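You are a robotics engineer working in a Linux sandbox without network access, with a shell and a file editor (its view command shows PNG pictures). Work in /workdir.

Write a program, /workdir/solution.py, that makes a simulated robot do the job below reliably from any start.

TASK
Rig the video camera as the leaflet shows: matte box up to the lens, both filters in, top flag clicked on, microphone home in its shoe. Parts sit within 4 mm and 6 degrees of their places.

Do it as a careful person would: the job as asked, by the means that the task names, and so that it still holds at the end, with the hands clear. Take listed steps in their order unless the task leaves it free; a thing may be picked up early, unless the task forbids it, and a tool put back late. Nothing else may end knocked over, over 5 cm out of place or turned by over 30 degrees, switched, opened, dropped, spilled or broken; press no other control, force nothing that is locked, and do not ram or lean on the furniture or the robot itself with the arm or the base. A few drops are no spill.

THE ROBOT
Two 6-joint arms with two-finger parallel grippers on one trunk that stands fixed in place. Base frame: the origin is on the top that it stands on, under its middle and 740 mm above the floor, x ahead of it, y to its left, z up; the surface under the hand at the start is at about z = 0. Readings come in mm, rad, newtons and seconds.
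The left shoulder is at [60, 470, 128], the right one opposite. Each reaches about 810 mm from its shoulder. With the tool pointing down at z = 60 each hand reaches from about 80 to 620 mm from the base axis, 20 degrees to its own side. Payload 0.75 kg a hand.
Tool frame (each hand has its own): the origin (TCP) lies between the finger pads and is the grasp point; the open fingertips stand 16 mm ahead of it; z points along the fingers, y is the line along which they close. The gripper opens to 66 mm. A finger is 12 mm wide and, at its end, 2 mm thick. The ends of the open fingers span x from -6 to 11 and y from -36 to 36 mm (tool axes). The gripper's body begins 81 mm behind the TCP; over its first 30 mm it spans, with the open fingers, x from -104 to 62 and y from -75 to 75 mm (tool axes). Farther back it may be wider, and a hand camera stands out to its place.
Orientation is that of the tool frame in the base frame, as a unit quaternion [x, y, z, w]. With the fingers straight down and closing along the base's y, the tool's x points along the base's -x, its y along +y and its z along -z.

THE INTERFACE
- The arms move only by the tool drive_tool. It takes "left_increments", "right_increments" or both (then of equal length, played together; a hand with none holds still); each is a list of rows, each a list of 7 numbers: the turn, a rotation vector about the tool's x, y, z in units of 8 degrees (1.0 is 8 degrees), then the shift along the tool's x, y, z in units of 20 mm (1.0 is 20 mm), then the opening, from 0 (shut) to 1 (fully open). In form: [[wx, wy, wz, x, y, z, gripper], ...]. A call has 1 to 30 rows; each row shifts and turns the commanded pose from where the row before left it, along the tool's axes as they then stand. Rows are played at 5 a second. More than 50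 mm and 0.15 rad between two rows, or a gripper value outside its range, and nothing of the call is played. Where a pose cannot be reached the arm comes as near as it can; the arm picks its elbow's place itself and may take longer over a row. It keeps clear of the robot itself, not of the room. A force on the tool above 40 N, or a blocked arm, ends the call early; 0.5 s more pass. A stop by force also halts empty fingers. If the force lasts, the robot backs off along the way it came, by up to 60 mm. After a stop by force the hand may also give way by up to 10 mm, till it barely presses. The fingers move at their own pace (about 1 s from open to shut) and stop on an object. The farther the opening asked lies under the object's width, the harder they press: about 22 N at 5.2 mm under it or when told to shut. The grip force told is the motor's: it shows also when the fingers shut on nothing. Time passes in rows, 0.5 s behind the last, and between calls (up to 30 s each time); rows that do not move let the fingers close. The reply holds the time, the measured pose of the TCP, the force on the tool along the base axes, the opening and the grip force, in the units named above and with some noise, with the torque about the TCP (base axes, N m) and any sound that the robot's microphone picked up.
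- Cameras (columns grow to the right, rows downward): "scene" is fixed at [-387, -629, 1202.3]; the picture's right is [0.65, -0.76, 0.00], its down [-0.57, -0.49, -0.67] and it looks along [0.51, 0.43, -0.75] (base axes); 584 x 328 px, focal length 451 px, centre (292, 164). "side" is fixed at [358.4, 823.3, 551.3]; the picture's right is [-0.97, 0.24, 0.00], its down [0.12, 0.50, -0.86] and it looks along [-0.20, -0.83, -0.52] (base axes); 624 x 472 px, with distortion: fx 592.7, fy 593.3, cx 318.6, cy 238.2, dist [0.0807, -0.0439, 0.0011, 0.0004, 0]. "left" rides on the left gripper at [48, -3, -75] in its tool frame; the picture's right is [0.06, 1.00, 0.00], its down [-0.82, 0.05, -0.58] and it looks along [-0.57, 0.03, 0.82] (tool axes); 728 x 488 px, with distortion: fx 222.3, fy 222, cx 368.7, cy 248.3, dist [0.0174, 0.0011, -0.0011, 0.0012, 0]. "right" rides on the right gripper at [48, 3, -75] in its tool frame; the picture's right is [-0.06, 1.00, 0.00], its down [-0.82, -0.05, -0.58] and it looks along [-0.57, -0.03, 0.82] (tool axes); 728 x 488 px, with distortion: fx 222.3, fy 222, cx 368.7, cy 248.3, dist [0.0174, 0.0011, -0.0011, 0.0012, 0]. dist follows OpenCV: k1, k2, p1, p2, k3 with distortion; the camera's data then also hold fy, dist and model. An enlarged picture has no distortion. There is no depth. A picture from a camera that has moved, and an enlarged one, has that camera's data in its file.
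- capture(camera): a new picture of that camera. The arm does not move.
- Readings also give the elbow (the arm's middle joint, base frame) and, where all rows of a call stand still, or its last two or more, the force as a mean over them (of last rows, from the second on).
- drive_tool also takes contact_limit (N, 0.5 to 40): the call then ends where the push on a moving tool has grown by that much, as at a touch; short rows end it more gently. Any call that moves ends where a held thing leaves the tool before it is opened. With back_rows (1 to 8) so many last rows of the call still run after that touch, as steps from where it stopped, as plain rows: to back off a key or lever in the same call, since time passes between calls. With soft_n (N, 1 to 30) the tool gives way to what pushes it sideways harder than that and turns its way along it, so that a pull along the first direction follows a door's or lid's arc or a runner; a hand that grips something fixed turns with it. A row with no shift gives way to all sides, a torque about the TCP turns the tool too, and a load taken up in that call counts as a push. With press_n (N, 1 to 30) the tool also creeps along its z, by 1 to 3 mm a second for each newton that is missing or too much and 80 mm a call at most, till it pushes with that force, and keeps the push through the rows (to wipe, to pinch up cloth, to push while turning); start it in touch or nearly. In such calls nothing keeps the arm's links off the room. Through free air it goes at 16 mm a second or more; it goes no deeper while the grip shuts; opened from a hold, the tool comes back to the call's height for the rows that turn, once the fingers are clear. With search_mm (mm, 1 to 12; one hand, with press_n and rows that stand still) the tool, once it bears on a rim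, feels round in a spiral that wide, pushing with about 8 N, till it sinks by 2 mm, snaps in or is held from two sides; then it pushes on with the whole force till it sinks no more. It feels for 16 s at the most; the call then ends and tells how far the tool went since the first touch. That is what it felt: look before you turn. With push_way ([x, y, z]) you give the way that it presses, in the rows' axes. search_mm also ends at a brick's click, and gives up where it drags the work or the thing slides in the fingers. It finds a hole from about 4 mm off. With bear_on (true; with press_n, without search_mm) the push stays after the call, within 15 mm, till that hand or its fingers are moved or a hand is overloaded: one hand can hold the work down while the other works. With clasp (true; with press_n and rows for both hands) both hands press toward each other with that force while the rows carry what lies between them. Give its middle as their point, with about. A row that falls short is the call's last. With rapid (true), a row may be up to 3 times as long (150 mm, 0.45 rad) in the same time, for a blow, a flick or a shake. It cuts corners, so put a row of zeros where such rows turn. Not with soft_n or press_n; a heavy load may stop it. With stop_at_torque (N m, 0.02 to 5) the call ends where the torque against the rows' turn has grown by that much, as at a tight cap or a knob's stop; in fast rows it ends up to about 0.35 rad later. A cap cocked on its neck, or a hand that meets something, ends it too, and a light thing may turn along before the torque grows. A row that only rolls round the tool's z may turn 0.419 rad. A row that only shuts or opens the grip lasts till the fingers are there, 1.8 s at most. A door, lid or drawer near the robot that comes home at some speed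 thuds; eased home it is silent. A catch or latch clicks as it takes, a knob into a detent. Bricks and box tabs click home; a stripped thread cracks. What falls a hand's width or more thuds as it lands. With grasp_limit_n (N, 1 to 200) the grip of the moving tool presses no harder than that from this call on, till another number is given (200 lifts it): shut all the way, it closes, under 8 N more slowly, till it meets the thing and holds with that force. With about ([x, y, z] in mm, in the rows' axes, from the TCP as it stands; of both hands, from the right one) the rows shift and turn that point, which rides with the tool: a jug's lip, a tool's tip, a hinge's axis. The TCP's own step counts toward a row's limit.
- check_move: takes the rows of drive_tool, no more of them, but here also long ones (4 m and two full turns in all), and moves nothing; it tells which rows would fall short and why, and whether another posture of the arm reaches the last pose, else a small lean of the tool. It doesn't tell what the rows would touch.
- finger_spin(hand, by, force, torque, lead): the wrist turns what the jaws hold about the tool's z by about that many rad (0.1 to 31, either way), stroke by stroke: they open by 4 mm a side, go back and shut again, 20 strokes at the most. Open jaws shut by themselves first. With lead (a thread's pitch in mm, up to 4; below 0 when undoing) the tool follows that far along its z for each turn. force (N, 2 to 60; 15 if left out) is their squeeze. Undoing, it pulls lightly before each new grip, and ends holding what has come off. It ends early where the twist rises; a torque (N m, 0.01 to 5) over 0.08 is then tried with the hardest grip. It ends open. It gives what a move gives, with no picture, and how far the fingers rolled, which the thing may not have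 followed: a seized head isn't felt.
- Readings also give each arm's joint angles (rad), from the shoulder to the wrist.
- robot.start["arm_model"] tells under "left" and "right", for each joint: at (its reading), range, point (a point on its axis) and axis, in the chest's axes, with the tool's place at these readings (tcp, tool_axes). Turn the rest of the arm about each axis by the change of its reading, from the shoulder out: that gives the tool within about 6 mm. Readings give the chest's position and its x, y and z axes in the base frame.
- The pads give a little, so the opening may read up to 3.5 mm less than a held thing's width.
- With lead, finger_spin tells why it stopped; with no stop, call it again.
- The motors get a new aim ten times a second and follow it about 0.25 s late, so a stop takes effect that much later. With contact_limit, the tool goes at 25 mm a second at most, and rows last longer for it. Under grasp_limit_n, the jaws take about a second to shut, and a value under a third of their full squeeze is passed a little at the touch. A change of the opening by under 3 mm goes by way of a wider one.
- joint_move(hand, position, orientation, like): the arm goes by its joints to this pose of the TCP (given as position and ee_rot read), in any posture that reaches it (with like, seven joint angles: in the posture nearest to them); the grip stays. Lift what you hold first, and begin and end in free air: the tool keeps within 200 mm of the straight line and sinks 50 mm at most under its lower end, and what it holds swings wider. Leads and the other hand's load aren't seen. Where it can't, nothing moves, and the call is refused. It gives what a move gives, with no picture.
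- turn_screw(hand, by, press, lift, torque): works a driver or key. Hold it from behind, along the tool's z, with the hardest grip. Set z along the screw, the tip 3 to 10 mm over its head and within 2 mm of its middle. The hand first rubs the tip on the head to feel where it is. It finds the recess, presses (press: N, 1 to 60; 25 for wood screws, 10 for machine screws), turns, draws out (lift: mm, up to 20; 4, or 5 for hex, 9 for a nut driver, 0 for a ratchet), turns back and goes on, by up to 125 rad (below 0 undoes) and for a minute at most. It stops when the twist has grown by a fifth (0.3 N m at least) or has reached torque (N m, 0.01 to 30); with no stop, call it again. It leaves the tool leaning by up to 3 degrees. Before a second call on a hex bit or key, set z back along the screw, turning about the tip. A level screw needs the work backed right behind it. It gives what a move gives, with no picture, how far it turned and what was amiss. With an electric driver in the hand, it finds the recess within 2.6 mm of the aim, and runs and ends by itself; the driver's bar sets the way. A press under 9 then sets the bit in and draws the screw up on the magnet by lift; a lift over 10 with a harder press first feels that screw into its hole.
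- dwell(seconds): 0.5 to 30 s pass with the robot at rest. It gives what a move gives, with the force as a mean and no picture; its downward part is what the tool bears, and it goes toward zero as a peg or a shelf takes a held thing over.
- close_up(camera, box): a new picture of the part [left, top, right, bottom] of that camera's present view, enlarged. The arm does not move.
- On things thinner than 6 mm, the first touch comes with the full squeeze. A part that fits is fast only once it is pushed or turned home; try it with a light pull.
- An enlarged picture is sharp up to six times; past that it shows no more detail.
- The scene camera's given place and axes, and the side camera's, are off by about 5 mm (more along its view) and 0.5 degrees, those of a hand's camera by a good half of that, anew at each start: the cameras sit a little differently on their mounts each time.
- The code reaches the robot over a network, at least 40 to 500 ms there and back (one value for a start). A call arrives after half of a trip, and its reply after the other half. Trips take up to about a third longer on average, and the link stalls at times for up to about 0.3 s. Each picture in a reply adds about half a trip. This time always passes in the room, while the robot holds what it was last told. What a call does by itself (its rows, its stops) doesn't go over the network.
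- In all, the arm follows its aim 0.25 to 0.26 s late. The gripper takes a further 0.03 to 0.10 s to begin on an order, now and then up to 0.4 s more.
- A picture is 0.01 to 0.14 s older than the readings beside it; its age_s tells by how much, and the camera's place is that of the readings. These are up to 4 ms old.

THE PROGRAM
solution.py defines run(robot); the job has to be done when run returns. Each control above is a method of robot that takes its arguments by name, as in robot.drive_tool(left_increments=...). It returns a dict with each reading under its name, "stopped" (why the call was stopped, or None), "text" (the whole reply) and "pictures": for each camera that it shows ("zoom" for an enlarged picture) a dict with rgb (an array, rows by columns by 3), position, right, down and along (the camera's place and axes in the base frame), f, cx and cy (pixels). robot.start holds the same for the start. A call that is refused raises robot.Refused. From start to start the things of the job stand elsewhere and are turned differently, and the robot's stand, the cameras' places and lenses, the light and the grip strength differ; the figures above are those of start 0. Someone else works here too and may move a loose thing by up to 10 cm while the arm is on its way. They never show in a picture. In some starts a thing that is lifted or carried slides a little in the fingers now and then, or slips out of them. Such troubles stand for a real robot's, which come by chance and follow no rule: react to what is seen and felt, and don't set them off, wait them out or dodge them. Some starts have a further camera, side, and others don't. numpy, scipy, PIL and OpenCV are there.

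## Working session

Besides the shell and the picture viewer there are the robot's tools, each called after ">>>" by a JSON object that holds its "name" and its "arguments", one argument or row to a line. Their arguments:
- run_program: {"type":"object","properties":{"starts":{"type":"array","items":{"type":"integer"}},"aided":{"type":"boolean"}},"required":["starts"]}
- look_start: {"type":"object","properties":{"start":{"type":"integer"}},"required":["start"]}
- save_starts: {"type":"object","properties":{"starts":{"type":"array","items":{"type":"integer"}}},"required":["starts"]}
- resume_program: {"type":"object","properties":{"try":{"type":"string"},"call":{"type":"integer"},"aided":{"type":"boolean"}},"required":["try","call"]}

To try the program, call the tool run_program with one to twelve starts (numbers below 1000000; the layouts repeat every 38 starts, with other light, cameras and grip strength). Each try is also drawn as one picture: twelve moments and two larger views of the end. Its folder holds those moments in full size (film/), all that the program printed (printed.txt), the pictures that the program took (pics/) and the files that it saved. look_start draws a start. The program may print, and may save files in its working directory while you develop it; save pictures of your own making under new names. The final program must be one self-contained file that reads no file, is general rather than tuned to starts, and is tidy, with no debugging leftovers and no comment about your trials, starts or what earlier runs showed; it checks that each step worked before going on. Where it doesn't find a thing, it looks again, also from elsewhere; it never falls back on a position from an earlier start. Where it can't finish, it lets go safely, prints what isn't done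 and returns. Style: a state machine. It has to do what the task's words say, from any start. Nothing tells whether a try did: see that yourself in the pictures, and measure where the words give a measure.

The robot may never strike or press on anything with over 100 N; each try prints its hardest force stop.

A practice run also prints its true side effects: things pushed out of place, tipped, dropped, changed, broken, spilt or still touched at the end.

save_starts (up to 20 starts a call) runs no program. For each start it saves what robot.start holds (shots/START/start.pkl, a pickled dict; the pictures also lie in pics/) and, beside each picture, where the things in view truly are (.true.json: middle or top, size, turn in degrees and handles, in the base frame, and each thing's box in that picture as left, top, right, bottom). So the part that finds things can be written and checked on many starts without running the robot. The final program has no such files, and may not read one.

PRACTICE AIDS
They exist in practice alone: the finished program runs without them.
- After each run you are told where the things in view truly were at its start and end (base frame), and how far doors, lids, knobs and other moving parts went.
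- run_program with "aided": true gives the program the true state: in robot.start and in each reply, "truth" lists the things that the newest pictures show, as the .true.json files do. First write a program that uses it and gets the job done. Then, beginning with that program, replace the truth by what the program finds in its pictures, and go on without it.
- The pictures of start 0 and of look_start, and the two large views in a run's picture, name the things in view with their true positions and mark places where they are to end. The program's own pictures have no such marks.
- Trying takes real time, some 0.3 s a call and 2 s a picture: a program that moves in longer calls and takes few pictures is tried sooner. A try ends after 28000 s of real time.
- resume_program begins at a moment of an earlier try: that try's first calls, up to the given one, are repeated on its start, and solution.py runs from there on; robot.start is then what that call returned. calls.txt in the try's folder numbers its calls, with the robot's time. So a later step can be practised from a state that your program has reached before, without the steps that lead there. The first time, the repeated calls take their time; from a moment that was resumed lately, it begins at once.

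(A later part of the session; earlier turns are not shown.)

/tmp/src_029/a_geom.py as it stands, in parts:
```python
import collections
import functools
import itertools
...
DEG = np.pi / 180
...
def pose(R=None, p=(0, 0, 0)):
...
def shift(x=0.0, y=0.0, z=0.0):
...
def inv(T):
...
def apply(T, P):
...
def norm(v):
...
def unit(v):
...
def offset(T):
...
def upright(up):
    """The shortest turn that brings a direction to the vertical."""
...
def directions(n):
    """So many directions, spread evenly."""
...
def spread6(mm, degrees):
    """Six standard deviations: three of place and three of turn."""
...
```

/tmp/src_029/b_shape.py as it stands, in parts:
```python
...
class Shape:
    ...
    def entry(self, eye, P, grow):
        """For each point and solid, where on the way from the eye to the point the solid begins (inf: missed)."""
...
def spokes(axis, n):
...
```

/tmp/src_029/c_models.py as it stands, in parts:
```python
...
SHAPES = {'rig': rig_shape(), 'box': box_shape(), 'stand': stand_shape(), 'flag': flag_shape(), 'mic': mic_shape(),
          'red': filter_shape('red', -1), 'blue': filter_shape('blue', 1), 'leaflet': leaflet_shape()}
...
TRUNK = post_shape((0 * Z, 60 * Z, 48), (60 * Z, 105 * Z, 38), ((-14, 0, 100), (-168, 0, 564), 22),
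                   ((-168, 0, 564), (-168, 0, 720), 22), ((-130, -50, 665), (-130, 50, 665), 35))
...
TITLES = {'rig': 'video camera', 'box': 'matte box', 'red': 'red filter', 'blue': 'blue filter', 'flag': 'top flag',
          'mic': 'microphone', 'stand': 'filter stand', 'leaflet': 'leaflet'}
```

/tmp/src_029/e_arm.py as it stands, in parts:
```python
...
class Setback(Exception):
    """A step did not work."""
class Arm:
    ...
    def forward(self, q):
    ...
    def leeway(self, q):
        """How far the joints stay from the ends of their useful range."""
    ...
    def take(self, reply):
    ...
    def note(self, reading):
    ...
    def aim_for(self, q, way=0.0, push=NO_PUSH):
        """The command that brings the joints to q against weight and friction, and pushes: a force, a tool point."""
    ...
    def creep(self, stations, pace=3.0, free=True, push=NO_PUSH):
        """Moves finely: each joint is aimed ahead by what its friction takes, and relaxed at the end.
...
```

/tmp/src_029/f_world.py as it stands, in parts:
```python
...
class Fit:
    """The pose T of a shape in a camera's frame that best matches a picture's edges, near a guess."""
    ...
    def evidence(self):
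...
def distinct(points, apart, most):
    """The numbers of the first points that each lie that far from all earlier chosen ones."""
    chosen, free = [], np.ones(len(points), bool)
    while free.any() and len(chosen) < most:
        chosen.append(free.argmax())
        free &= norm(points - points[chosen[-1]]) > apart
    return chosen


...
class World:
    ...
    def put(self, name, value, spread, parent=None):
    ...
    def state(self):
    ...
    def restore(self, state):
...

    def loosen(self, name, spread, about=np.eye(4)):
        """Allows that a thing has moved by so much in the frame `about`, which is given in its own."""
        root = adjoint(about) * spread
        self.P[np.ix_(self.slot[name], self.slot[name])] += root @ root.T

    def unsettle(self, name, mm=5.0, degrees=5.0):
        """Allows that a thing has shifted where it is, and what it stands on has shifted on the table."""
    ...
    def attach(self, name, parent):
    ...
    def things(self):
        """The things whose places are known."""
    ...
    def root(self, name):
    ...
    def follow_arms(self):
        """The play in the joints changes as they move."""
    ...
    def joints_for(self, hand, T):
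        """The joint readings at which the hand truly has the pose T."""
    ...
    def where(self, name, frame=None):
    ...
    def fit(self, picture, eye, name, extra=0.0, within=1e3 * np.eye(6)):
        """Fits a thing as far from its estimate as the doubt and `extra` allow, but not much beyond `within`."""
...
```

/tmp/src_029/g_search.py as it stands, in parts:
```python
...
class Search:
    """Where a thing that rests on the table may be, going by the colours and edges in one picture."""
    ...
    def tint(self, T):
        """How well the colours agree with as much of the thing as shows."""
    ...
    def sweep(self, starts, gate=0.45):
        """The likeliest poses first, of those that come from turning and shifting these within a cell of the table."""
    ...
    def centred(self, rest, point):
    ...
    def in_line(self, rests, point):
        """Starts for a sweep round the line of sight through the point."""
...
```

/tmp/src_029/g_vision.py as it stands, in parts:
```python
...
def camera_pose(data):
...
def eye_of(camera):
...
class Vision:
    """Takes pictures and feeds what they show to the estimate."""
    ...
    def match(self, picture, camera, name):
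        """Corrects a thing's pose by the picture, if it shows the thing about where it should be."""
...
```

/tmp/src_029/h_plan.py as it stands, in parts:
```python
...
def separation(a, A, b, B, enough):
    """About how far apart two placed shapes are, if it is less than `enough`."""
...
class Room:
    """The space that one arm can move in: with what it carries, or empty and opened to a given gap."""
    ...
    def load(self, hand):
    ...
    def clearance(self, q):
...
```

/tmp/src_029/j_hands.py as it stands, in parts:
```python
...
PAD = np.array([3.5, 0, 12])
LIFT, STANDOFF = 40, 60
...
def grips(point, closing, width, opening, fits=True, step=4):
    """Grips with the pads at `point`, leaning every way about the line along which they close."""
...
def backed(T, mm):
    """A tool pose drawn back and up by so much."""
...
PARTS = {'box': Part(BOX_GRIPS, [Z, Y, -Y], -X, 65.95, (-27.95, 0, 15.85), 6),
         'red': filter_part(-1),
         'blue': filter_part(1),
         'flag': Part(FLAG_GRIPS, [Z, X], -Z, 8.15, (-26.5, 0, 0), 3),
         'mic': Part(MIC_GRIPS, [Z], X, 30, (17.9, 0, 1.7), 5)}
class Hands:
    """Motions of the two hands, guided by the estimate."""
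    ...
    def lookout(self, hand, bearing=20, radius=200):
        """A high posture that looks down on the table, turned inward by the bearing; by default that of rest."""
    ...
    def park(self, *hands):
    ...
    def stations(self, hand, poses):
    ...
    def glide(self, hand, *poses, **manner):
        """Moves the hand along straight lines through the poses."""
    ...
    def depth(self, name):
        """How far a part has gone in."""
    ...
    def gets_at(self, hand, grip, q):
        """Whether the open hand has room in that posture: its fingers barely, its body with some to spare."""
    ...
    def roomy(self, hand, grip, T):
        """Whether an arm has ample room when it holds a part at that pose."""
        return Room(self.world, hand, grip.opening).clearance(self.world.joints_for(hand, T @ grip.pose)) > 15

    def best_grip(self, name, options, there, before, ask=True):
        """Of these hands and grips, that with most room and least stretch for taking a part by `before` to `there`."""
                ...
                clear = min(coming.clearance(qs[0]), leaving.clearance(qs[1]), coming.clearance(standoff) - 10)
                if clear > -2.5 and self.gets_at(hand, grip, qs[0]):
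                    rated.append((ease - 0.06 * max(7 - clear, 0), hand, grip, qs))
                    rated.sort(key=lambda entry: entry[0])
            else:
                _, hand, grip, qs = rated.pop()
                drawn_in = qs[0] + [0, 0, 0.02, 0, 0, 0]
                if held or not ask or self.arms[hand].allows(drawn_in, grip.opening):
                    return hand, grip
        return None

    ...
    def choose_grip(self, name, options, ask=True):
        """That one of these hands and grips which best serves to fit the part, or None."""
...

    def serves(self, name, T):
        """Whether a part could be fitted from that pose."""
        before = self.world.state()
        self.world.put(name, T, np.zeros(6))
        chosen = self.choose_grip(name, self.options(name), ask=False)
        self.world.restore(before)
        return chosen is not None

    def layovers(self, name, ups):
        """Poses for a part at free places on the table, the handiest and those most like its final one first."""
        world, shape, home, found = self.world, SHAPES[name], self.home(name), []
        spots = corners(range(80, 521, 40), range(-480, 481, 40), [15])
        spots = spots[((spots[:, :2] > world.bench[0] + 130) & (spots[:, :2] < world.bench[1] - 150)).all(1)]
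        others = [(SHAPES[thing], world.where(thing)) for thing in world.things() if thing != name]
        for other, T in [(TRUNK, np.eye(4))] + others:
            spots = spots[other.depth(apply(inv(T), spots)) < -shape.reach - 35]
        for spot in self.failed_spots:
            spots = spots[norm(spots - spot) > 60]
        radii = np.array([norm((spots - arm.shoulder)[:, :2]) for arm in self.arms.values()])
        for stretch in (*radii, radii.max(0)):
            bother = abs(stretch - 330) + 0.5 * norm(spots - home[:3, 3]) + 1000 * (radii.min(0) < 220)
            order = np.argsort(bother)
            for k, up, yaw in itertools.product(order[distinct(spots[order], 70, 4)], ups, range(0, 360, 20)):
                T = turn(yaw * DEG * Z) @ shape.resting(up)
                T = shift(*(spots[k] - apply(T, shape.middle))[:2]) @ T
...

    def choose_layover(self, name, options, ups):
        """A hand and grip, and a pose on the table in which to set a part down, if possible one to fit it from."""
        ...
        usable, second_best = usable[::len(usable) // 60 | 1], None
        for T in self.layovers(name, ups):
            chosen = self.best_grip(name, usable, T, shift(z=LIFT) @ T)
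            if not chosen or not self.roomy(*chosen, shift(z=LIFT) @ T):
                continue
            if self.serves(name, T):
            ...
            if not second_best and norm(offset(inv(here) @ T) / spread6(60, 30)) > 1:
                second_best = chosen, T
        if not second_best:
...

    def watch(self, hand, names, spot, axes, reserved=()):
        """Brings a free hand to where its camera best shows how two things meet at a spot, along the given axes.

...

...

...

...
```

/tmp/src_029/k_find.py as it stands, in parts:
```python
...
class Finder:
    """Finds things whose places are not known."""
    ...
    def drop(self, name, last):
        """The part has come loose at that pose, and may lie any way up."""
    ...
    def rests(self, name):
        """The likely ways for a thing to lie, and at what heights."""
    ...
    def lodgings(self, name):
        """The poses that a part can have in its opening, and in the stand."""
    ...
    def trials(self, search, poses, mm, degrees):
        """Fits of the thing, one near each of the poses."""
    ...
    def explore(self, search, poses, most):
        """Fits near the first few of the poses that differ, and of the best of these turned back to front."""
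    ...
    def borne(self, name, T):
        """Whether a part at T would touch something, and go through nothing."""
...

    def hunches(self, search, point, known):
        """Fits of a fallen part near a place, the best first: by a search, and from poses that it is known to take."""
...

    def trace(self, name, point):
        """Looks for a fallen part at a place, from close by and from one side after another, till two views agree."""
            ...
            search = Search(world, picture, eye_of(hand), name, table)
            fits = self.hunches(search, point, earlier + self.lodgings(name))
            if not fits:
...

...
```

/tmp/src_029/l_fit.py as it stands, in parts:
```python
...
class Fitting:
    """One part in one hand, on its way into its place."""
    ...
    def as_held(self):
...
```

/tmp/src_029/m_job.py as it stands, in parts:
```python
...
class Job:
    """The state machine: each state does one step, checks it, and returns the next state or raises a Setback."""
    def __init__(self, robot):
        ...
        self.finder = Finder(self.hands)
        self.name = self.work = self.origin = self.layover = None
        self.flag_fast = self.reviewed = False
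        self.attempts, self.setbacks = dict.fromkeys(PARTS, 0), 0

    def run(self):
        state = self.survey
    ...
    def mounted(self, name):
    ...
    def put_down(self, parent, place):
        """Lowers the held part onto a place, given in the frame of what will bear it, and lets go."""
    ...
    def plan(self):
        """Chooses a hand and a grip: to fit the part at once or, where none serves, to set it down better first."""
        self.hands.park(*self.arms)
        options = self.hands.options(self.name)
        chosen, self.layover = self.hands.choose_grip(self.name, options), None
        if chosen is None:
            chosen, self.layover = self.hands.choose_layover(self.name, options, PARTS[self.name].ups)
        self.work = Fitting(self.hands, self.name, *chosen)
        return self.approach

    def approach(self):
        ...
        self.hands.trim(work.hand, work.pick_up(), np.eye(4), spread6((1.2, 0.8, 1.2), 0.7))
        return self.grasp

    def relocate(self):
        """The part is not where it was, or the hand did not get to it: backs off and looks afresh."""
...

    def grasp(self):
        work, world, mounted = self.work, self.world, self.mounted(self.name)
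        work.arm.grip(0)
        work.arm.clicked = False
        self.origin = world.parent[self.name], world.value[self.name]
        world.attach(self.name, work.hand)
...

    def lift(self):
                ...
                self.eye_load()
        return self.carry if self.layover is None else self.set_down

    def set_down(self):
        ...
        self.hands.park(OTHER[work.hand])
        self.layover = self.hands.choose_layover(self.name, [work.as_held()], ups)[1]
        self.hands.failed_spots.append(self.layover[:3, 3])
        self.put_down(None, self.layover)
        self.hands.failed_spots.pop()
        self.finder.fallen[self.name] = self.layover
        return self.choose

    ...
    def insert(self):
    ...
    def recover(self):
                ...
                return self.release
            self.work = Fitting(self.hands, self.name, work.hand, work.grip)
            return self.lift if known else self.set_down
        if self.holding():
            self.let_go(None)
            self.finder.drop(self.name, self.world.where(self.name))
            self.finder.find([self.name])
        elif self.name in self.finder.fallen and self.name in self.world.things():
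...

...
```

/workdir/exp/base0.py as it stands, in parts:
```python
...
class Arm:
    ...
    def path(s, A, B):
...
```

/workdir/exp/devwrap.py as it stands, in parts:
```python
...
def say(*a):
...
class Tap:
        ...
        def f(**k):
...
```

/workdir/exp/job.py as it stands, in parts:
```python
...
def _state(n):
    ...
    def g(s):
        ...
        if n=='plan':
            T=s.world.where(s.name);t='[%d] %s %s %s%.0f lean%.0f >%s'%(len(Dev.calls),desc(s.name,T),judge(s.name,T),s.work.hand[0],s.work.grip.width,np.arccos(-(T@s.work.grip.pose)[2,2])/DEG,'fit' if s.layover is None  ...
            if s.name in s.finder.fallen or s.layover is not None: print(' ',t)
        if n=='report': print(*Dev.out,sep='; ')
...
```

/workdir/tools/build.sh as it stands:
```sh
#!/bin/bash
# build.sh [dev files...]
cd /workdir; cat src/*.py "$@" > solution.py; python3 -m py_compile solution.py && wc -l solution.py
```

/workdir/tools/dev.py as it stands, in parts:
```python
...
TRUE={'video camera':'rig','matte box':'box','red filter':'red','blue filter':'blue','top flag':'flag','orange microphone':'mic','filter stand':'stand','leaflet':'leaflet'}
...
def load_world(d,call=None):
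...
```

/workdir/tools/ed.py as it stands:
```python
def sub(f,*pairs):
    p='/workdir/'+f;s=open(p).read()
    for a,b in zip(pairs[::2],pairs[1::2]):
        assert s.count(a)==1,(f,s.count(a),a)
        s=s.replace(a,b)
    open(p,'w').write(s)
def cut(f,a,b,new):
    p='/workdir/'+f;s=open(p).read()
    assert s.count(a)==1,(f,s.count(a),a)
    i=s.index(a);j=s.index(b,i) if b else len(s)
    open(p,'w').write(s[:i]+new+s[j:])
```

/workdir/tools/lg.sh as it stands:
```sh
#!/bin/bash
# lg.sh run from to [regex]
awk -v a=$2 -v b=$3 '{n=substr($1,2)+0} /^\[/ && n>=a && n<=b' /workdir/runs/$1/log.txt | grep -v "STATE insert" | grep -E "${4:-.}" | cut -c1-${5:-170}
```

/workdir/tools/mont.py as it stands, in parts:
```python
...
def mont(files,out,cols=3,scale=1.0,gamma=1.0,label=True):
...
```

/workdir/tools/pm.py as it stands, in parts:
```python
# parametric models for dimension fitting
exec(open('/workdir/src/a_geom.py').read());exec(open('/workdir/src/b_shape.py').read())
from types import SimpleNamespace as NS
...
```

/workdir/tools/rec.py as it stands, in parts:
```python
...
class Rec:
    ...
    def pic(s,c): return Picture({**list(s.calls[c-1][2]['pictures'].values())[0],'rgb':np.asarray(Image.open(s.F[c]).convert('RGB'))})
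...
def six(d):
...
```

```bash
cd /workdir; PYTHONPATH=tools python3 - <<'E'
from ed import *
cut('src/k_find.py','    def hunches(self','    def trace(self','''    def hunches(self, search, point, earlier):
        """Fits of a fallen part near a place, the best first: by a search, and from poses that it is likely to have."""
        name, shape = search.name, search.shape
        nearer = point + 0.6 * shape.reach * unit(search.camera[:3, 3] - point)
        found = []
        for middle, level in ((point, search.in_line(self.rests(name), point)), (nearer, [])):
            tilted = [search.centred(upright(up), middle) for up in directions(90)]
            found += self.explore(search, search.sweep(level + tilted, 0.4), 8)
        known = [T for T in earlier + self.lodgings(name) if norm(apply(T, shape.middle) - point) < 100]
        fits = self.trials(search, known, 2.5, 2) + [fit for fit in found if self.borne(name, search.camera @ fit.T)]
        say('HUNCH', search.eye, name, point.round(), *['%.2f,%.2f,%.2f,n%d%s:%s' % (f.quality, search.tint(f.T), f.share, f.count, '' if f in fits else '!', judge(name, search.camera @ f.T)) for f in sorted(set(fits + found), key=Fit.evidence, reverse=True)[:5]])  # DEV
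        fits = [fit for fit in fits if fit.quality > 0.58 and fit.count > 50 and search.tint(fit.T) > 0.55]
        return sorted(fits, key=lambda fit: 0.15 * (fit in found) - fit.evidence())

''')
E
cat > tools/hunch.py <<'E'
# hunch.py run snapcall name call:x,y,z ...
import sys;sys.path.insert(0,'/workdir/tools')
import dev
from rec import *
R=Rec(sys.argv[1]);name=sys.argv[3]
tr={}
def judge(name,T):
    if name not in tr: return '?'
    t=tr[name];m=SHAPES[name].middle
    return '%.0f/%.0f/%.0f'%(norm(t['centre']-apply(T,m)),np.arccos(np.clip(T[2,2],-1,1))/DEG-t.get('tilt',0),(np.arctan2(T[1,0],T[0,0])/DEG-t['yaw']+180)%360-180)
dev.say=print;dev.judge=judge
for a in sys.argv[4:]:
    c,p=a.split(':');c=int(c);point=np.array(p.split(','),float)
    for k in R.calls[:c]:
        for t in k[2].get('truth') or []: tr[TRUE.get(t['name'])]=t
    w=load_world(sys.argv[1],int(sys.argv[2]));hand=R.calls[c-1][1]['camera']
    v=Vision.__new__(Vision);v.world=w
    a=w.arms[hand];a.take(R.S);mount=inv(a.reading)@camera_pose(R.S['pictures'][hand])
    for k in R.calls[:c]:
        if 'left_position' in k[2]:
            for b in w.arms.values(): b.take(k[2])
    a.note(camera_pose(list(R.calls[c-1][2]['pictures'].values())[0])@inv(mount));w.follow_arms()
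    H=Hands(w,v);F=Finder(H)
    if w.parent[name]: w.attach(name,None)
    F.drop(name,w.where(name))
    table=Search(w,R.pic(c-1),eye_of(hand),name).table;pic=R.pic(c)
    for o in w.things(): w.unsettle(w.root(o),.7,.4);v.match(pic,hand,o)
    t=time.time();fits=F.hunches(Search(w,pic,eye_of(hand),name,table),point,[])
    print('  ->',c,[judge(name,w.where(eye_of(hand))@f.T) for f in fits[:2]],'%.1fs'%(time.time()-t))
E
python3 tools/hunch.py 026_start12 116 red 122:279,183,37 159:276,127,53 162:277,183,36 165:267,235,57 169:279,183,37 172:285,186,22
```

```text
HUNCH left eye red [279. 183.  37.] 0.84,0.95,0.79,n275:2/0/-0 0.78,0.87,0.74,n258!:26/106/180 0.77,0.87,0.74,n260!:26/106/180 0.77,0.93,0.74,n254!:26/106/-0 0.77,0.93,0.74,n254!:26/106/-0
  -> 122 ['2/0/-0', '2/-0/180'] 5.4s
HUNCH left eye red [276. 127.  53.] 0.73,0.82,0.61,n108!:49/-27/-179 0.76,0.87,0.89,n76:44/-29/1 0.72,0.80,0.97,n107!:48/132/-180 0.68,0.80,0.91,n79!:50/-28/0 0.62,0.58,0.73,n165!:46/59/0
  -> 159 ['44/-29/1'] 1.9s
HUNCH left eye red [277. 183.  36.] 0.90,0.99,0.86,n309:2/-1/0 0.89,0.99,0.84,n303:2/-1/0 0.82,0.86,0.96,n343:2/-1/-180 0.82,0.86,0.96,n343:2/-1/-180 0.76,0.92,0.79,n278!:25/105/180
  -> 162 ['2/-1/0', '2/-1/0'] 5.1s
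HUNCH left eye red [267. 235.  57.] 0.91,0.95,0.87,n421:2/-0/0 0.81,0.88,0.93,n449:2/-0/180 0.77,0.80,0.89,n156!:99/-0/142 0.82,0.97,0.77,n98!:112/92/142 0.81,0.98,0.79,n105!:111/106/143
  -> 165 ['2/-0/0', '2/-0/180'] 6.5s
HUNCH left eye red [279. 183.  37.] 0.81,0.95,0.78,n300:3/0/-0 0.80,0.99,0.73,n285:3/-1/-180 0.78,0.99,0.76,n296:3/-0/-180 0.75,0.96,0.74,n282!:25/107/-0 0.75,0.96,0.74,n280!:25/106/0
  -> 169 ['3/0/-0', '3/-1/-180'] 5.8s
HUNCH left eye red [285. 186.  22.] 0.85,0.99,0.83,n333!:24/105/-177 0.81,0.99,0.87,n357!:24/106/-177 0.87,0.97,0.82,n151!:52/102/-104 0.75,0.96,0.91,n366!:24/105/3 0.75,0.98,0.90,n362!:24/106/3
  -> 172 ['25/-34/-1'] 5.0s
```

```bash
cd /workdir; PYTHONPATH=tools python3 - <<'E'
from ed import *
sub('src/k_find.py','''        known = [T for T in earlier + self.lodgings(name) if norm(apply(T, shape.middle) - point) < 100]
        fits = self.trials(search, known, 2.5, 2) + [fit for fit in found if self.borne(name, search.camera @ fit.T)]
''','''        lodged = self.trials(search, [T for T in self.lodgings(name) if norm(apply(T, shape.middle) - point) < 100], 2.5, 2)
        fits = lodged + self.trials(search, earlier, 2.5, 2) + [fit for fit in found if self.borne(name, search.camera @ fit.T)]
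''','''key=lambda fit: 0.15 * (fit in found) - fit.evidence())''','''key=lambda fit: fit.evidence() + 0.15 * (fit in lodged), reverse=True)''',
'self.hunches(search, point, earlier + self.lodgings(name))','self.hunches(search, point, earlier)')
cut('src/j_hands.py','    def choose_layover(','    def watch(','''    def usable(self, name, options):
        """Those of the hands and grips that can get at a part where it is."""
        world, here = self.world, self.world.where(name)
        return [(hand, grip) for hand, grip in options if world.root(name) == hand
                or (here @ grip.pose)[2, 2] < 0 and self.gets_at(hand, grip, world.joints_for(hand, here @ grip.pose))]

    def choose_layover(self, name, options, ups):
        """A hand, a grip and a pose on the table in which to set a part down, if possible one to fit it from; or None."""
        usable, second_best = self.usable(name, options), None
        for T in self.layovers(name, ups) if usable else ():
            chosen = self.best_grip(name, usable[::len(usable) // 60 | 1], T, shift(z=LIFT) @ T)
            if not chosen or not self.roomy(*chosen, shift(z=LIFT) @ T):
                continue
            with self.world.supposing(name, T):
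                if self.choose_grip(name, self.options(name), ask=False):
                    return *chosen, T
            if not second_best and norm(offset(inv(self.world.where(name)) @ T) / spread6(60, 30)) > 1:
                second_best = *chosen, T
        return second_best

    def choose_drag(self, name):
        """A hand, a way to set its shut fingertips on a part, and a pose in the open to draw the part to; or None."""
        world, shape, here, ways = self.world, SHAPES[name], self.world.where(name), []
        others = [(TRUNK, np.eye(4))] + [(SHAPES[thing], world.where(thing)) for thing in world.things() if thing != name]
        plumb = apply(here, shape.middle) + np.outer(np.linspace(1, -1, 200), shape.reach * Z)
        pads = plumb[(shape.depth(apply(inv(here), plumb)) > -6).argmax()]
        touches = [grip._replace(pose=inv(here) @ grip.pose) for closing in spokes(Z, 12)[:6]
                   for grip in grips(pads, closing, 0, 1, False, 15) if grip.pose[2, 2] < -0.7]
        for way in spokes(Z, 16):
            path = [shift(*(mm * way)) @ here for mm in range(0, 81, 20)]
            gaps = [min(separation(shape, T, *other, 60) for other in others) for T in path]
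            if min(gaps) > min(gaps[0] - 3, 2):
                with world.supposing(name, path[-1]):
                    ways.append((gaps[-1] + 2 * min(len(self.usable(name, self.options(name)[::3])), 20), path[-1]))
        for _, T in sorted(ways, key=lambda entry: -entry[0]):
            chosen = self.best_grip(name, itertools.product(self.arms, touches), T, shift(z=LIFT) @ T)
            if chosen:
                return *chosen, T
        return None

''')
cut('src/j_hands.py','    def serves(','    def layovers(','')
sub('src/f_world.py','''    def loosen(self''','''    @contextlib.contextmanager
    def supposing(self, name, T):
        """Has a thing stand at that pose for a while."""
        before = self.state()
        self.put(name, T, np.zeros(6))
        yield
        self.restore(before)

    def loosen(self''')
sub('src/a_geom.py','import functools','import contextlib\nimport functools')
sub('src/m_job.py','''        self.name = self.work = self.origin = self.layover = None
''','''        self.name = self.work = self.origin = self.errand = self.layover = None
''','''dict.fromkeys(PARTS, 0), 0
''','''dict.fromkeys(PARTS, 0), 0
        self.fumbles = 0
''',
'''        """Chooses a hand and a grip: to fit the part at once or, where none serves, to set it down better first."""
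        self.hands.park(*self.arms)
        options = self.hands.options(self.name)
        chosen, self.layover = self.hands.choose_grip(self.name, options), None
        if chosen is None:
            chosen, self.layover = self.hands.choose_layover(self.name, options, PARTS[self.name].ups)
        self.work = Fitting(self.hands, self.name, *chosen)
''','''        """Chooses a hand and a grip: to fit the part at once, else to set it down better, else to drag it clear."""
        hands, name = self.hands, self.name
        hands.park(*self.arms)
        self.errand, chosen = self.carry, hands.choose_grip(name, hands.options(name))
        if chosen is None:
            self.errand, chosen = self.set_down, hands.choose_layover(name, hands.options(name), PARTS[name].ups)
        if chosen is None and not self.mounted(name):
            self.errand, chosen = self.drag, hands.choose_drag(name)
        if chosen is None:
            raise Setback(f'no hand gets at the {TITLES[name]}')
        hand, grip, self.layover = chosen
        self.work = Fitting(hands, name, hand, grip)
''','''        return self.grasp

''','''        return self.drag if self.errand == self.drag else self.grasp

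''','''    def grasp(self):
''','''    def drag(self):
        """Draws a part that no hand can get round into the open, with the shut fingertips on its back."""
        work, hands = self.work, self.hands
        start, end = (shift(z=-4) @ T @ work.grip.pose for T in (self.world.where(self.name), self.layover))
        work.arm.creep(hands.stations(work.hand, [start, end]), 4, False, (-3 * Z, PAD))
        hands.glide(work.hand, backed(self.world.where(work.hand), 45), pace=6, free=False)
        self.finder.drop(self.name, self.layover)
        return self.choose

    def grasp(self):
''','''        work.arm.clicked = False
''','''        work.arm.clicked, self.fumbles = False, 0
''','''        return self.carry if self.layover is None else self.set_down
''','''        return self.errand
''','''        self.layover = self.hands.choose_layover(self.name, [work.as_held()], ups)[1]
        self.hands.failed_spots.append(self.layover[:3, 3])
        self.put_down(None, self.layover)
        self.hands.failed_spots.pop()
        self.finder.fallen[self.name] = self.layover
''','''        chosen = self.hands.choose_layover(self.name, [work.as_held()], ups)
        parent, place = (None, chosen[2]) if chosen else self.origin
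        self.hands.failed_spots.append((self.world.where(parent) @ place)[:3, 3])
        self.put_down(parent, place)
        self.hands.failed_spots.pop()
        if parent is None:
            self.finder.fallen[self.name] = place
''','''            self.work = Fitting(self.hands, self.name, work.hand, work.grip)
            return self.lift if known else self.set_down
''','''            self.work = Fitting(self.hands, self.name, work.hand, work.grip)
            self.fumbles += 1
            if self.fumbles > 1:
                self.errand = self.set_down
            return self.lift if known else self.set_down
''')
sub('src/j_hands.py','''                    return hand, grip
''','''                    return hand, grip, there
''','''not self.roomy(*chosen, shift(z=LIFT) @ T):''','''not self.roomy(*chosen):''','''                    return *chosen, T
            if not second''','''                    return chosen
            if not second''','second_best = *chosen, T','second_best = chosen','''            if chosen:
                return *chosen, T''','''            if chosen:
                return chosen''','''        """Whether an arm has ample room when it holds a part at that pose."""
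        return Room(self.world, hand, grip.opening).clearance(self.world.joints_for(hand, T @ grip.pose)) > 15
''','''        """Whether an arm has ample room when it holds a part just above that pose."""
        q = self.world.joints_for(hand, shift(z=LIFT) @ T @ grip.pose)
        return Room(self.world, hand, grip.opening).clearance(q) > 15
''')
E
sed -i 's/self\.layover/self.target/g' src/m_job.py
sed -i "s/'fit' if s.layover is None else desc(s.name,s.layover)/'fit' if s.errand==s.carry else s.errand.__name__+desc(s.name,s.target)/; s/s.layover is not None/s.errand!=s.carry/" exp/job.py
cat > /tmp/t.py <<'E'
import sys;sys.path.insert(0,'/workdir/tools')
from rec import *
for d,c,name in (('026_start71',294,'blue'),('026_start22',133,'red'),('026_start54',448,'red')):
    w=load_world(d,c);H=Hands(w,None)
    for h,a in w.arms.items(): a.q=H.lookout(h)
    t=time.time();o=H.options(name);T=w.where(name)
    print(d,name in w.things(),apply(T,SHAPES[name].middle),T[2,:3],H.choose_grip(name,o) is not None,len(H.usable(name,o)),H.choose_layover(name,o,PARTS[name].ups) is not None,time.time()-t)
    c=H.choose_drag(name)
    if c:
        print(c[0],np.arccos(-(T@c[1].pose)[2,2])/DEG,apply(T@c[1].pose,PAD),c[2][:3,3]-T[:3,3],time.time()-t)
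        with w.supposing(name,c[2]): print(len(H.usable(name,o)),H.choose_grip(name,o) is not None)
    else: print('none')
E
python3 /tmp/t.py
```

```text
026_start71 False [390.67 238.16  12.01] [-0.99 -0.    0.15] False 0 False 1.3394708633422852
none
026_start22 False [519.82 122.66  36.3 ] [ 0.   -1.    0.01] False 1 False 1.832503318786621
left 29.99999999999994 [519.82 122.66  78.93] [56.57 56.57  0.  ] 3.7650842666625977
51 False
026_start54 False [400.11 200.15   8.3 ] [ 1.   -0.01  0.03] False 0 False 0.8975276947021484
left 45.00000000000001 [400.11 200.15  15.14] [ 0. 80.  0.] 3.542088270187378
1 False
```

```bash
cd /workdir; sed -i 's/H=Hands(w,None)/H=Hands(w,None);w.lost.discard(name);print({n:(w.where(n)[:2,3].round(),round(np.arctan2(*w.where(n)[1::-1,0])\/DEG)) for n in ("rig","leaflet","stand")})/' /tmp/t.py; python3 /tmp/t.py; tools/lg.sh 026_start71 280 296 'HUNCH|SIM' 150; python3 - <<'E'
import sys;sys.path.insert(0,'/workdir/tools')
from rec import *
fs=[]
for d,c in (('026_start71',294),('026_start22',133),('026_start54',448)):
    R=Rec(d);k=max(int(l[1:].split()[0]) for l in R.L if 'HUNCH' in l and int(l[1:].split()[0])<=c);fs+=[R.F[k-1],R.F[k]]
os.system('python3 tools/mont.py view/a.png 2 0.55 0.8 '+' '.join(fs))
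E
```

```text
{'rig': (array([312.,  68.]), -90), 'leaflet': (array([517.,  -2.]), -89), 'stand': (array([501., 316.]), -105)}
026_start71 True [390.67 238.16  12.01] [-0.99 -0.    0.15] False 0 False 1.3258335590362549
none
{'rig': (array([320.,  71.]), -89), 'leaflet': (array([ 514., -164.]), -91), 'stand': (array([468., 288.]), -64)}
026_start22 True [519.82 122.66  36.3 ] [ 0.   -1.    0.01] False 1 False 1.8856515884399414
left 29.99999999999994 [519.82 122.66  78.93] [56.57 56.57  0.  ] 4.046811103820801
46 False
{'rig': (array([123.,  67.]), -91), 'leaflet': (array([376., -14.]), -90), 'stand': (array([267., 322.]), -67)}
026_start54 True [400.11 200.15   8.3 ] [ 1.   -0.01  0.03] False 0 False 1.0114872455596924
left 45.00000000000001 [400.11 200.15  15.14] [ 0. 80.  0.] 3.9602112770080566
1 False
[283 539s] HUNCH left eye blue [459. 258.  23.] 0.84,0.97,1.00,n157!:44/-58/-88 0.84,1.00,1.00,n121!:43/65/92 0.81,0.91,0.97,n176!:38/54/91 0.78,0.99,
[286 549s] HUNCH left eye blue [414. 251.  10.] 0.89,0.93,1.00,n459:5/1/-3 0.86,1.00,1.00,n157!:39/-72/-91 0.80,0.91,1.00,n454:5/1/179 0.80,0.75,1.00,
[289 558s] HUNCH left eye blue [391. 238.  12.] 0.93,1.00,1.00,n149!:52/72/94 0.95,0.99,0.87,n79!:112/-36/96 0.88,1.00,1.00,n105!:40/-49/94 0.88,1.00,
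```

View /workdir/view/a.png

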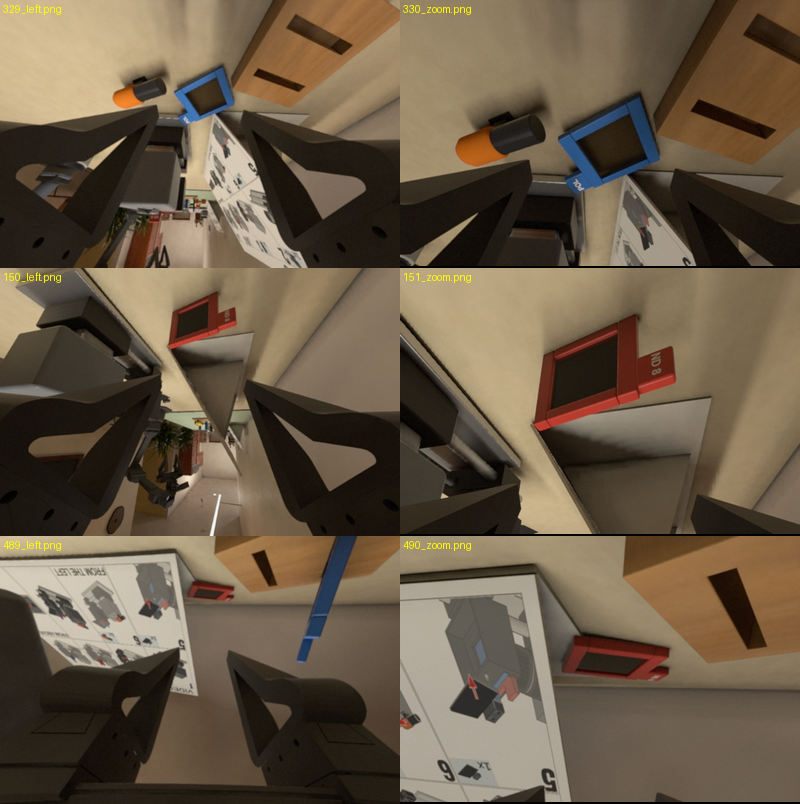

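```bash
cd /workdir; PYTHONPATH=tools python3 - <<'E'
from ed import *
cut('src/j_hands.py','        for way in spokes(Z, 16):','        for _, T in sorted(ways','''        for way in spokes(Z, 16):
            path = [shift(*(mm * way)) @ here for mm in range(0, 91, 15)]
            gaps = np.array([min(separation(shape, T, *other, 60) for other in others) for T in path])
            last = np.cumprod(gaps > min(gaps[0] - 3, 2)).sum() - 1
            if last > 0:
                with world.supposing(name, path[last]):
                    ways.append((gaps[last] + 2 * min(len(self.usable(name, self.options(name)[::3])), 20), path[last]))
''')
E
python3 /tmp/t.py
```

```text
{'rig': (array([312.,  68.]), -90), 'leaflet': (array([517.,  -2.]), -89), 'stand': (array([501., 316.]), -105)}
026_start71 True [390.67 238.16  12.01] [-0.99 -0.    0.15] False 0 False 1.3097341060638428
left nan [390.67 238.16  18.84] [-17.22  41.57   0.  ] 4.159854888916016
0 False
{'rig': (array([320.,  71.]), -89), 'leaflet': (array([ 514., -164.]), -91), 'stand': (array([468., 288.]), -64)}
026_start22 True [519.82 122.66  36.3 ] [ 0.   -1.    0.01] False 1 False 1.855233907699585
left 29.99999999999994 [519.82 122.66  78.93] [63.64 63.64  0.  ] 4.446434020996094
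47 False
{'rig': (array([123.,  67.]), -91), 'leaflet': (array([376., -14.]), -90), 'stand': (array([267., 322.]), -67)}
026_start54 True [400.11 200.15   8.3 ] [ 1.   -0.01  0.03] False 0 False 1.038116455078125
left 45.00000000000001 [400.11 200.15  15.14] [34.44 83.15  0.  ] 3.920825958251953
0 False/tmp/t.py:10: RuntimeWarning: invalid value encountered in arccos
  print(c[0],np.arccos(-(T@c[1].pose)[2,2])/DEG,apply(T@c[1].pose,PAD),c[2][:3,3]-T[:3,3],time.time()-t)
```

```bash
cd /workdir; ls exp; sed -n '286,296p' runs/026_start71/calls.txt | cut -c1-100; wc -l runs/026_start71/calls.txt; tail -2 runs/026_start71/log.txt | cut -c1-80; for a in "026_start71 285 300" "026_start22 125 140" "026_start54 440 455"; do tools/lg.sh $a STATE 100| head -8; done
```

```text
base0.py
collect1.py
devwrap.py
e1.py
e2.py
e3.py
e4.py
e5.py
f1.py
guard.py
guard2.py
ident.py
job.py
pick.py
setup.py
slips.py
survey.py
286 548.9 s close_up
287 557.5 s drive_tool
288 557.6 s capture
289 557.9 s close_up
290 565.4 s drive_tool
291 565.5 s close_up
292 565.9 s close_up
293 566.4 s close_up
294 566.5 s close_up
295 572.8 s drive_tool
296 572.9 s capture
394 runs/026_start71/calls.txt
[394 810s] STATE report blue
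[394 810s] cpu 220.46
[289 558s] STATE survey blue
[294 565s] STATE choose blue
[294 565s] STATE plan blue
[294 565s] STATE recover blue
[294 565s] STATE survey blue
[128 237s] STATE survey red
[133 247s] STATE choose red
[133 247s] STATE plan red
[133 247s] STATE recover red
[133 247s] STATE survey red
[448 1209s] STATE choose red
[448 1209s] STATE plan red
[448 1209s] STATE recover red
[448 1209s] STATE survey red
```

```bash
cd /workdir; cat > tools/resume.py <<'E'
# resume.py run call fallenname : dev build that continues from a snapshot
import sys;sys.path.insert(0,'/workdir/tools')
from rec import *
import base64,zlib
R=Rec(sys.argv[1]);S=pickle.load(open(R.d+'/snaps.pkl','rb'))[int(sys.argv[2])]
for k,v in R.S['pictures'].items(): v['rgb']=np.zeros(np.asarray(Image.open(R.d+f'/pics/000_{k}.png').convert('RGB')).shape,np.uint8)
blob=base64.b64encode(zlib.compress(pickle.dumps((R.S,S)))).decode()
open('/workdir/exp/resume.py','w').write(f'''
import base64,zlib
_jinit=Job.__init__
def _jinit2(s,robot):
    S0,S=pickle.loads(zlib.decompress(base64.b64decode("{blob}")));W,A=pickle.loads(S)
    robot.start=S0;_jinit(s,robot);s.world.__dict__.update(W)
    for h in A: s.arms[h].__dict__.update(A[h])
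    n="{sys.argv[3]}"
    if n in SHAPES: s.finder.drop(n,s.world.where(n))
    s.work=Fitting(s.hands,'box','left',PARTS['box'].grips[0]);s.flag_fast=s.mounted('flag')
Job.__init__=_jinit2
''')
os.system('/workdir/tools/build.sh exp/devwrap.py exp/job.py exp/resume.py')
E
python3 tools/resume.py 026_start71 294 blue
```

```text
2409 solution.py
```

>>> {"name": "resume_program", "arguments": {
  "try": "026_start71",
  "call": 294,
  "aided": true
}}

```text
start 71: the program ran to its end; ended at 1220 s after 322 calls; force stops 0; side effects: none; picture: runs/030_start71/film.png
truly, at the start (base frame, mm): matte box middle [145.0, -162.0, 75.0], turned -142.0 degrees; red filter middle [500.0, 295.0, 61.0], turned -105.0 degrees; blue filter middle [512.0, 342.0, 61.0], turned -105.0 degrees; orange microphone middle [305.0, 261.0, 22.0], turned -157.0 degrees; top flag middle [136.0, -325.0, 8.0], turned 112.0 degrees; video camera middle [318.0, 70.0, 88.0], turned -90.0 degrees; leaflet middle [523.0, 2.0, 133.0], turned -89.0 degrees; filter stand middle [506.0, 318.0, 15.0], turned -105.0 degrees
truly, at the end (base frame, mm): matte box middle [318.0, -17.0, 97.0], turned -90.0 degrees; red filter middle [318.0, 2.0, 136.0], turned -90.0 degrees; blue filter middle [319.0, -11.0, 136.0], turned -90.0 degrees; orange microphone middle [318.0, 133.0, 190.0], turned -90.0 degrees; top flag middle [318.0, -61.0, 172.0], turned -90.0 degrees; video camera middle [318.0, 70.0, 88.0], turned -90.0 degrees; filter stand middle [505.0, 318.0, 15.0], turned -105.0 degrees
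solution.py:2389: RuntimeWarning: invalid value encountered in arccos
  T=s.world.where(s.name);t='[%d] %s %s %s%.0f lean%.0f >%s'%(len(Dev.calls),desc(s.name,T),judge(s.name,T),s.work.hand[0],s.work.grip.width,np.arccos(-(T@s.work.grip.pose)[2,2])/DEG,'fit' if s.errand==s.carry else s.errand.__name__+desc(s.name,s.target));say('PLAN',t)
  [17] -X9(390,239,12) 6/0/-2 l0 leannan >drag-X9(380,249,12)
  [34] -X1(380,244,3) 6/-1/142 l0 leannan >drag-X1(345,327,3)
  [52] -X0(348,321,4) 6/-0/100 l0 lean0 >drag-X0(313,405,4)
  [72] -X0(319,398,4) 6/0/4 l26 lean26 >fit
The video camera is rigged.
blue b0 0.7>2.0; flag b0 -0.2>4.0; flag b0 1.3>0.0; mic b0 0.0>0.7
```

```bash
cd /workdir; sed -i 's/np.arccos(-(T@s.work.grip.pose)\[2,2\])/np.arccos(min(1,-(T@s.work.grip.pose)[2,2]))/' exp/job.py; python3 tools/resume.py 026_start22 133 red
```

```text
2409 solution.py
```

>>> {"name": "resume_program", "arguments": {
  "try": "026_start22",
  "call": 133,
  "aided": true
}}

```text
start 22: the program ran to its end; ended at 852 s after 302 calls; force stops 0; side effects: none; picture: runs/031_start22/film.png
truly, at the start (base frame, mm): matte box middle [148.0, 16.0, 75.0], turned 158.0 degrees; red filter middle [477.0, 266.0, 61.0], turned -63.0 degrees; blue filter middle [455.0, 309.0, 61.0], turned -63.0 degrees; orange microphone middle [304.0, 343.0, 22.0], turned -84.0 degrees; top flag middle [215.0, -284.0, 8.0], turned 115.0 degrees; video camera middle [318.0, 70.0, 88.0], turned -90.0 degrees; filter stand middle [466.0, 288.0, 15.0], turned -63.0 degrees; leaflet middle [511.0, -161.0, 133.0], turned -91.0 degrees
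truly, at the end (base frame, mm): matte box middle [318.0, -18.0, 97.0], turned -91.0 degrees; red filter middle [319.0, 2.0, 136.0], turned -91.0 degrees; blue filter middle [318.0, -11.0, 136.0], turned -91.0 degrees; orange microphone middle [318.0, 133.0, 190.0], turned -90.0 degrees; top flag middle [318.0, -61.0, 172.0], turned -90.0 degrees; video camera middle [318.0, 70.0, 88.0], turned -90.0 degrees; filter stand middle [467.0, 287.0, 15.0], turned -64.0 degrees; leaflet middle [511.0, -161.0, 133.0], turned -91.0 degrees
  [20] -Y1(520,122,37) 2/-1/0 l0 lean30 >drag-Y1(584,186,37)
  [47] +X0(537,139,3) 2/0/-176 l26 lean10 >set_down+X0(160,-80,4)
  [71] +X1(160,-81,6) 5/1/-47 r26 lean23 >fit
The video camera is rigged.
red b0 0.3>0.4; blue b0 -0.7>0.8; flag b0 0.4>1.0; mic b0 1.0>0.8
```

```bash
cd /workdir; python3 tools/resume.py 026_start54 448 red
```

```text
2409 solution.py
```

>>> {"name": "resume_program", "arguments": {
  "try": "026_start54",
  "call": 448,
  "aided": true
}}

```text
start 54: the program ran to its end; ended at 1892 s after 212 calls; force stops 0; side effects: none; picture: runs/032_start54/film.png
truly, at the start (base frame, mm): matte box middle [64.0, -135.0, 75.0], turned 157.0 degrees; red filter middle [268.0, 301.0, 61.0], turned -67.0 degrees; blue filter middle [249.0, 346.0, 61.0], turned -67.0 degrees; orange microphone middle [133.0, 335.0, 22.0], turned -80.0 degrees; top flag middle [164.0, -140.0, 8.0], turned -1.0 degrees; filter stand middle [258.0, 324.0, 15.0], turned -67.0 degrees; video camera middle [118.0, 70.0, 88.0], turned -90.0 degrees; leaflet middle [371.0, -9.0, 133.0], turned -90.0 degrees
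truly, at the end (base frame, mm): matte box middle [118.0, -18.0, 97.0], turned -90.0 degrees; red filter middle [237.0, 480.0, 4.0], turned -148.0 degrees; blue filter middle [248.0, 347.0, 61.0], turned -66.0 degrees; orange microphone middle [133.0, 335.0, 22.0], turned -80.0 degrees; top flag middle [164.0, -140.0, 8.0], turned -1.0 degrees; filter stand middle [258.0, 325.0, 15.0], turned -66.0 degrees; video camera middle [118.0, 70.0, 88.0], turned -90.0 degrees
  [40] +X5(405,200,9) 27/-7/162 l0 lean45 >drag+X5(439,283,9)
  [58] -X0(451,297,4) 10/-0/65 l0 lean30 >drag-X0(485,380,4)
  [77] -X0(488,370,4) 11/-0/-13 l0 lean30 >drag-X0(488,460,4)
plan: no hand gets at the red filter
  [111] -X0(491,455,5) 11/-0/23 l0 lean30 >drag-X0(408,489,5)
  [134] -X0(417,488,4) 11/-0/108 l26 lean50 >set_down-X0(240,480,4)
lift: stopped in row 13 (left hand): the held thing left the tool; the commanded pose is now the measured one
  [168] -X0(420,489,4) 11/-0/89 l26 lean54 >set_down-X0(240,480,4)
  [191] -X2(245,479,39) 36/-0/-93 l26 lean34 >fit
  [202] -X0(244,477,7) 8/0/-16 l26 lean46 >fit
Not in place: red filter, blue filter, top flag, microphone
RELOC; RELOC
```

```bash
cd /workdir; tools/lg.sh 032_start54 168 212 . 190 | grep -v "fit .* \(stand\|leaflet\|blue\|mic\|rig\|box\|flag\)" | head -60
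```

```text
[168 1772s] PLAN [168] -X0(420,489,4) 11/-0/89 l26 lean54 >set_down-X0(240,480,4)
[168 1772s] STATE approach red
[170 1778s]   fit left red q0.92 n311 s1 (1.2 0.7 -0.3 | -0.2 0.2 -0.3) 
[172 1783s]   fit left red q0.96 n359 s3 (1.2 0.8 -0.7 | -0.0 -0.2 -0.1) 
[174 1788s]   fit left red q0.88 n343 s1 (-0.1 -0.6 0.5 | 0.2 0.1 -0.0) 
[179 1799s]  trim (-2.6 -1.7 -0.9 | -0.3 -0.2 -0.4) 5 (-3.1 -1.0 -1.2 | -0.2 -0.2 0.3)
[179 1799s] STATE grasp red
[181 1801s]   fit left red q0.85 n302 s1 (-1.1 -1.4 0.2 | -0.2 0.1 0.2) 
[181 1801s] STATE lift red left gap 24.90 (-2.4 0.1 -0.7 | 0.0 -0.3 0.2)
[183 1807s]   fit left red q0.93 n300 s0 (0.0 -0.1 -0.1 | -0.3 -0.1 0.2) 
[183 1807s] STATE set_down red left gap 24.90 (-2.5 0.0 -0.7 | 0.3 -0.2 0.2)
[185 1815s]   fit left red q0.92 n300 s0 (-0.1 0.0 -0.3 | -0.1 -0.1 -0.0) 
[188 1828s] STATE choose red
[188 1828s] STATE plan red
[191 1834s] PLAN [191] -X2(245,479,39) 36/-0/-93 l26 lean34 >fit
[191 1834s] STATE approach red
[193 1840s]   fit left red q0.40 n514 s22 (8.1 -2.3 8.2 | 1.3 -0.0 1.8) 
[193 1840s]   fit left red q0.87 n553 s34 (34.8 -3.8 0.7 | 1.1 0.1 -1.8) WIDE
[195 1846s]   fit left red q0.89 n555 s32 (7.1 0.8 0.3 | 0.0 -0.1 0.2) 
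[195 1846s]   fit left red q0.89 n555 s2 (7.2 0.8 0.3 | 0.0 0.0 0.2) WIDE
[197 1852s]   fit left red q0.89 n555 s12 (3.1 0.2 -0.2 | 0.1 0.0 0.1) 
[197 1852s] STATE relocate red
[200 1859s]   fit left red q0.84 n521 s7 (2.6 0.4 1.2 | 0.2 -0.3 0.4) 
[200 1859s] STATE choose red
[200 1859s] STATE plan red
[202 1863s] PLAN [202] -X0(244,477,7) 8/0/-16 l26 lean46 >fit
[202 1863s] STATE approach red
[204 1869s]   fit left red q0.87 n515 s10 (3.9 0.3 2.0 | 0.0 -0.3 -0.1) 
[206 1874s]   fit left red q0.83 n434 s4 (1.7 0.4 0.2 | -0.0 -0.0 0.0) 
[208 1879s]   fit left red q0.79 n306 s1 (0.7 0.1 0.2 | 0.0 0.1 -0.0) 
[208 1879s] STATE relocate red
[211 1886s]   fit left red q0.86 n228 s2 (1.1 0.1 1.0 | 0.1 -0.4 -0.1) 
[211 1886s] STATE choose red
[211 1886s] STATE give_up red
[212 1892s] STATE report red
[212 1892s] cpu 186.11
```

```bash
cd /workdir; python3 - <<'E'
import sys;sys.path.insert(0,'/workdir/tools')
from rec import *
R=Rec('032_start54')
for c in (184,186,187,188,189,190,191,196,201,202,207):
    n,k,r=R.calls[c-1];print(c,n,len(k.get('left_increments',[])),r.get('left_position'),r['stopped'],[l[:330] for l in r['text'].split('\n') if not l.startswith(('t:','left_','right_','chest','left joints','right joints'))] or r['text'].split('\n')[0][:300])
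print(load_world('032_start54',188).arms['left'].shoulder)
E
```

```text
184 drive_tool 17 [283.3, 503.3, 64.7] None t: 1814.8
186 drive_tool 25 [293.3, 497.7, 45.8] None t: 1821.8
187 drive_tool 5 [289.9, 499.5, 59.1] None t: 1823.8
188 drive_tool 14 [270.4, 488.4, 112.1] None t: 1827.5
189 drive_tool 19 [249.3, 400.7, 313.0] None t: 1832.3
190 drive_tool 5 [251.8, 399.6, 329.4] None t: 1834.4
191 check_move 12 None None ['every row is in reach']
196 drive_tool 19 [294.3, 491.0, 37.6] None t: 1851.7
201 drive_tool 12 [250.9, 400.8, 309.8] None t: 1863.0
202 check_move 12 None None ['every row is in reach']
207 drive_tool 16 [293.5, 489.4, 38.7] None t: 1879.2
[ 60. 470. 128.]
```

```bash
cd /workdir; python3 - <<'E'
import sys;sys.path.insert(0,'/workdir/tools')
from rec import *
R=Rec('032_start54')
for c in range(140,188):
    n,k,r=R.calls[c-1]
    if n in('drive_tool','joint_move'): print(c,n,len(k.get('left_increments',[])),r.get('left_position'),r['stopped'],[l[:330] for l in r['text'].split('\n') if not l.startswith(('t:','left_','right_','chest','left joints','right joints'))] )
for c in (134,168,181,183,188,200):
    a=load_world('032_start54',c).arms['left'];print(c,a.aim_known,six(inv(a.forward(a.aim_for(a.q)))@a.aim),a.q,a.leeway(a.q))
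print(a.low,a.high)
E
```

```text
141 drive_tool 5 [446.9, 524.9, 24.2] None []
142 drive_tool 6 [447.1, 525.2, 24.2] None []
143 drive_tool 6 [447.2, 525.0, 24.3] None []
144 drive_tool 6 [447.4, 525.8, 24.3] None []
145 drive_tool 6 [447.4, 525.6, 24.3] None []
146 drive_tool 5 [447.1, 526.3, 24.2] None []
148 drive_tool 20 [445.7, 526.6, 46.7] stopped in row 13 (left hand): the held thing left the tool; the commanded pose is now the measured one ['stopped in row 13 (left hand): the held thing left the tool; the commanded pose is now the measured one']
149 drive_tool 5 [445.5, 526.7, 46.2] None []
150 drive_tool 14 [437.3, 507.3, 81.6] None []
151 joint_move 0 [436.4, 507.7, 81.7] None []
152 drive_tool 15 [404.2, 503.1, 173.4] None []
155 drive_tool 14 [300.4, 494.3, 92.2] None []
158 drive_tool 12 [249.3, 402.8, 295.3] None []
159 drive_tool 11 [90.1, 272.5, 298.3] None []
161 drive_tool 11 [248.5, 399.4, 300.3] None []
162 drive_tool 0 [248.4, 399.6, 300.0] None []
164 drive_tool 0 [248.1, 399.8, 299.6] None []
167 drive_tool 5 [247.6, 399.7, 299.5] None []
169 drive_tool 23 [439.4, 503.5, 80.0] None []
171 drive_tool 14 [445.5, 520.5, 40.6] None []
173 drive_tool 13 [449.6, 528.0, 25.1] None []
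175 drive_tool 6 [449.7, 527.8, 24.9] None []
176 drive_tool 6 [449.4, 528.1, 24.9] None []
177 drive_tool 6 [449.6, 528.0, 24.7] None []
178 drive_tool 6 [449.7, 527.9, 24.7] None []
179 drive_tool 6 [449.8, 527.9, 24.7] None []
180 drive_tool 5 [450.1, 528.0, 24.8] None []
182 drive_tool 20 [447.8, 528.2, 60.7] None []
184 drive_tool 17 [283.3, 503.3, 64.7] None []
186 drive_tool 25 [293.3, 497.7, 45.8] None []
187 drive_tool 5 [289.9, 499.5, 59.1] None []
134 True (-2.2 0.9 -0.8 | 0.0 0.1 -0.6) [-0.35 -0.51  1.84 -0.    1.82  0.02] 0.274880239149105
168 True (0.0 0.7 0.1 | -0.1 -0.1 -0.1) [-0.35 -0.49  1.8  -0.01  1.84 -0.  ] 0.2637394033163585
181 True (-0.6 1.1 -0.8 | 0.1 -0.0 0.2) [-0.29  0.43  2.09  1.22  1.1  -2.34] 0.6154171649336404
183 True (-2.3 -1.0 -1.2 | 0.4 -0.2 0.1) [-0.29  0.33  2.07  1.15  1.15 -2.22] 0.7342013692753468
188 True (12.7 -2.8 9.8 | 0.8 -0.5 -0.1) [-0.81 -0.51  2.79  1.09  1.21 -2.06] 0.2170791445335123
200 True (-9.2 1.8 10.0 | 0.1 -0.6 0.3) [ 0.28 -0.14  1.98 -0.24  1.92 -0.37] 0.17637246815175134
[-2.95 -1.72  0.5  -2.95  0.2  -2.95] [2.95 1.12 3.01 2.95 2.1  2.95]
```

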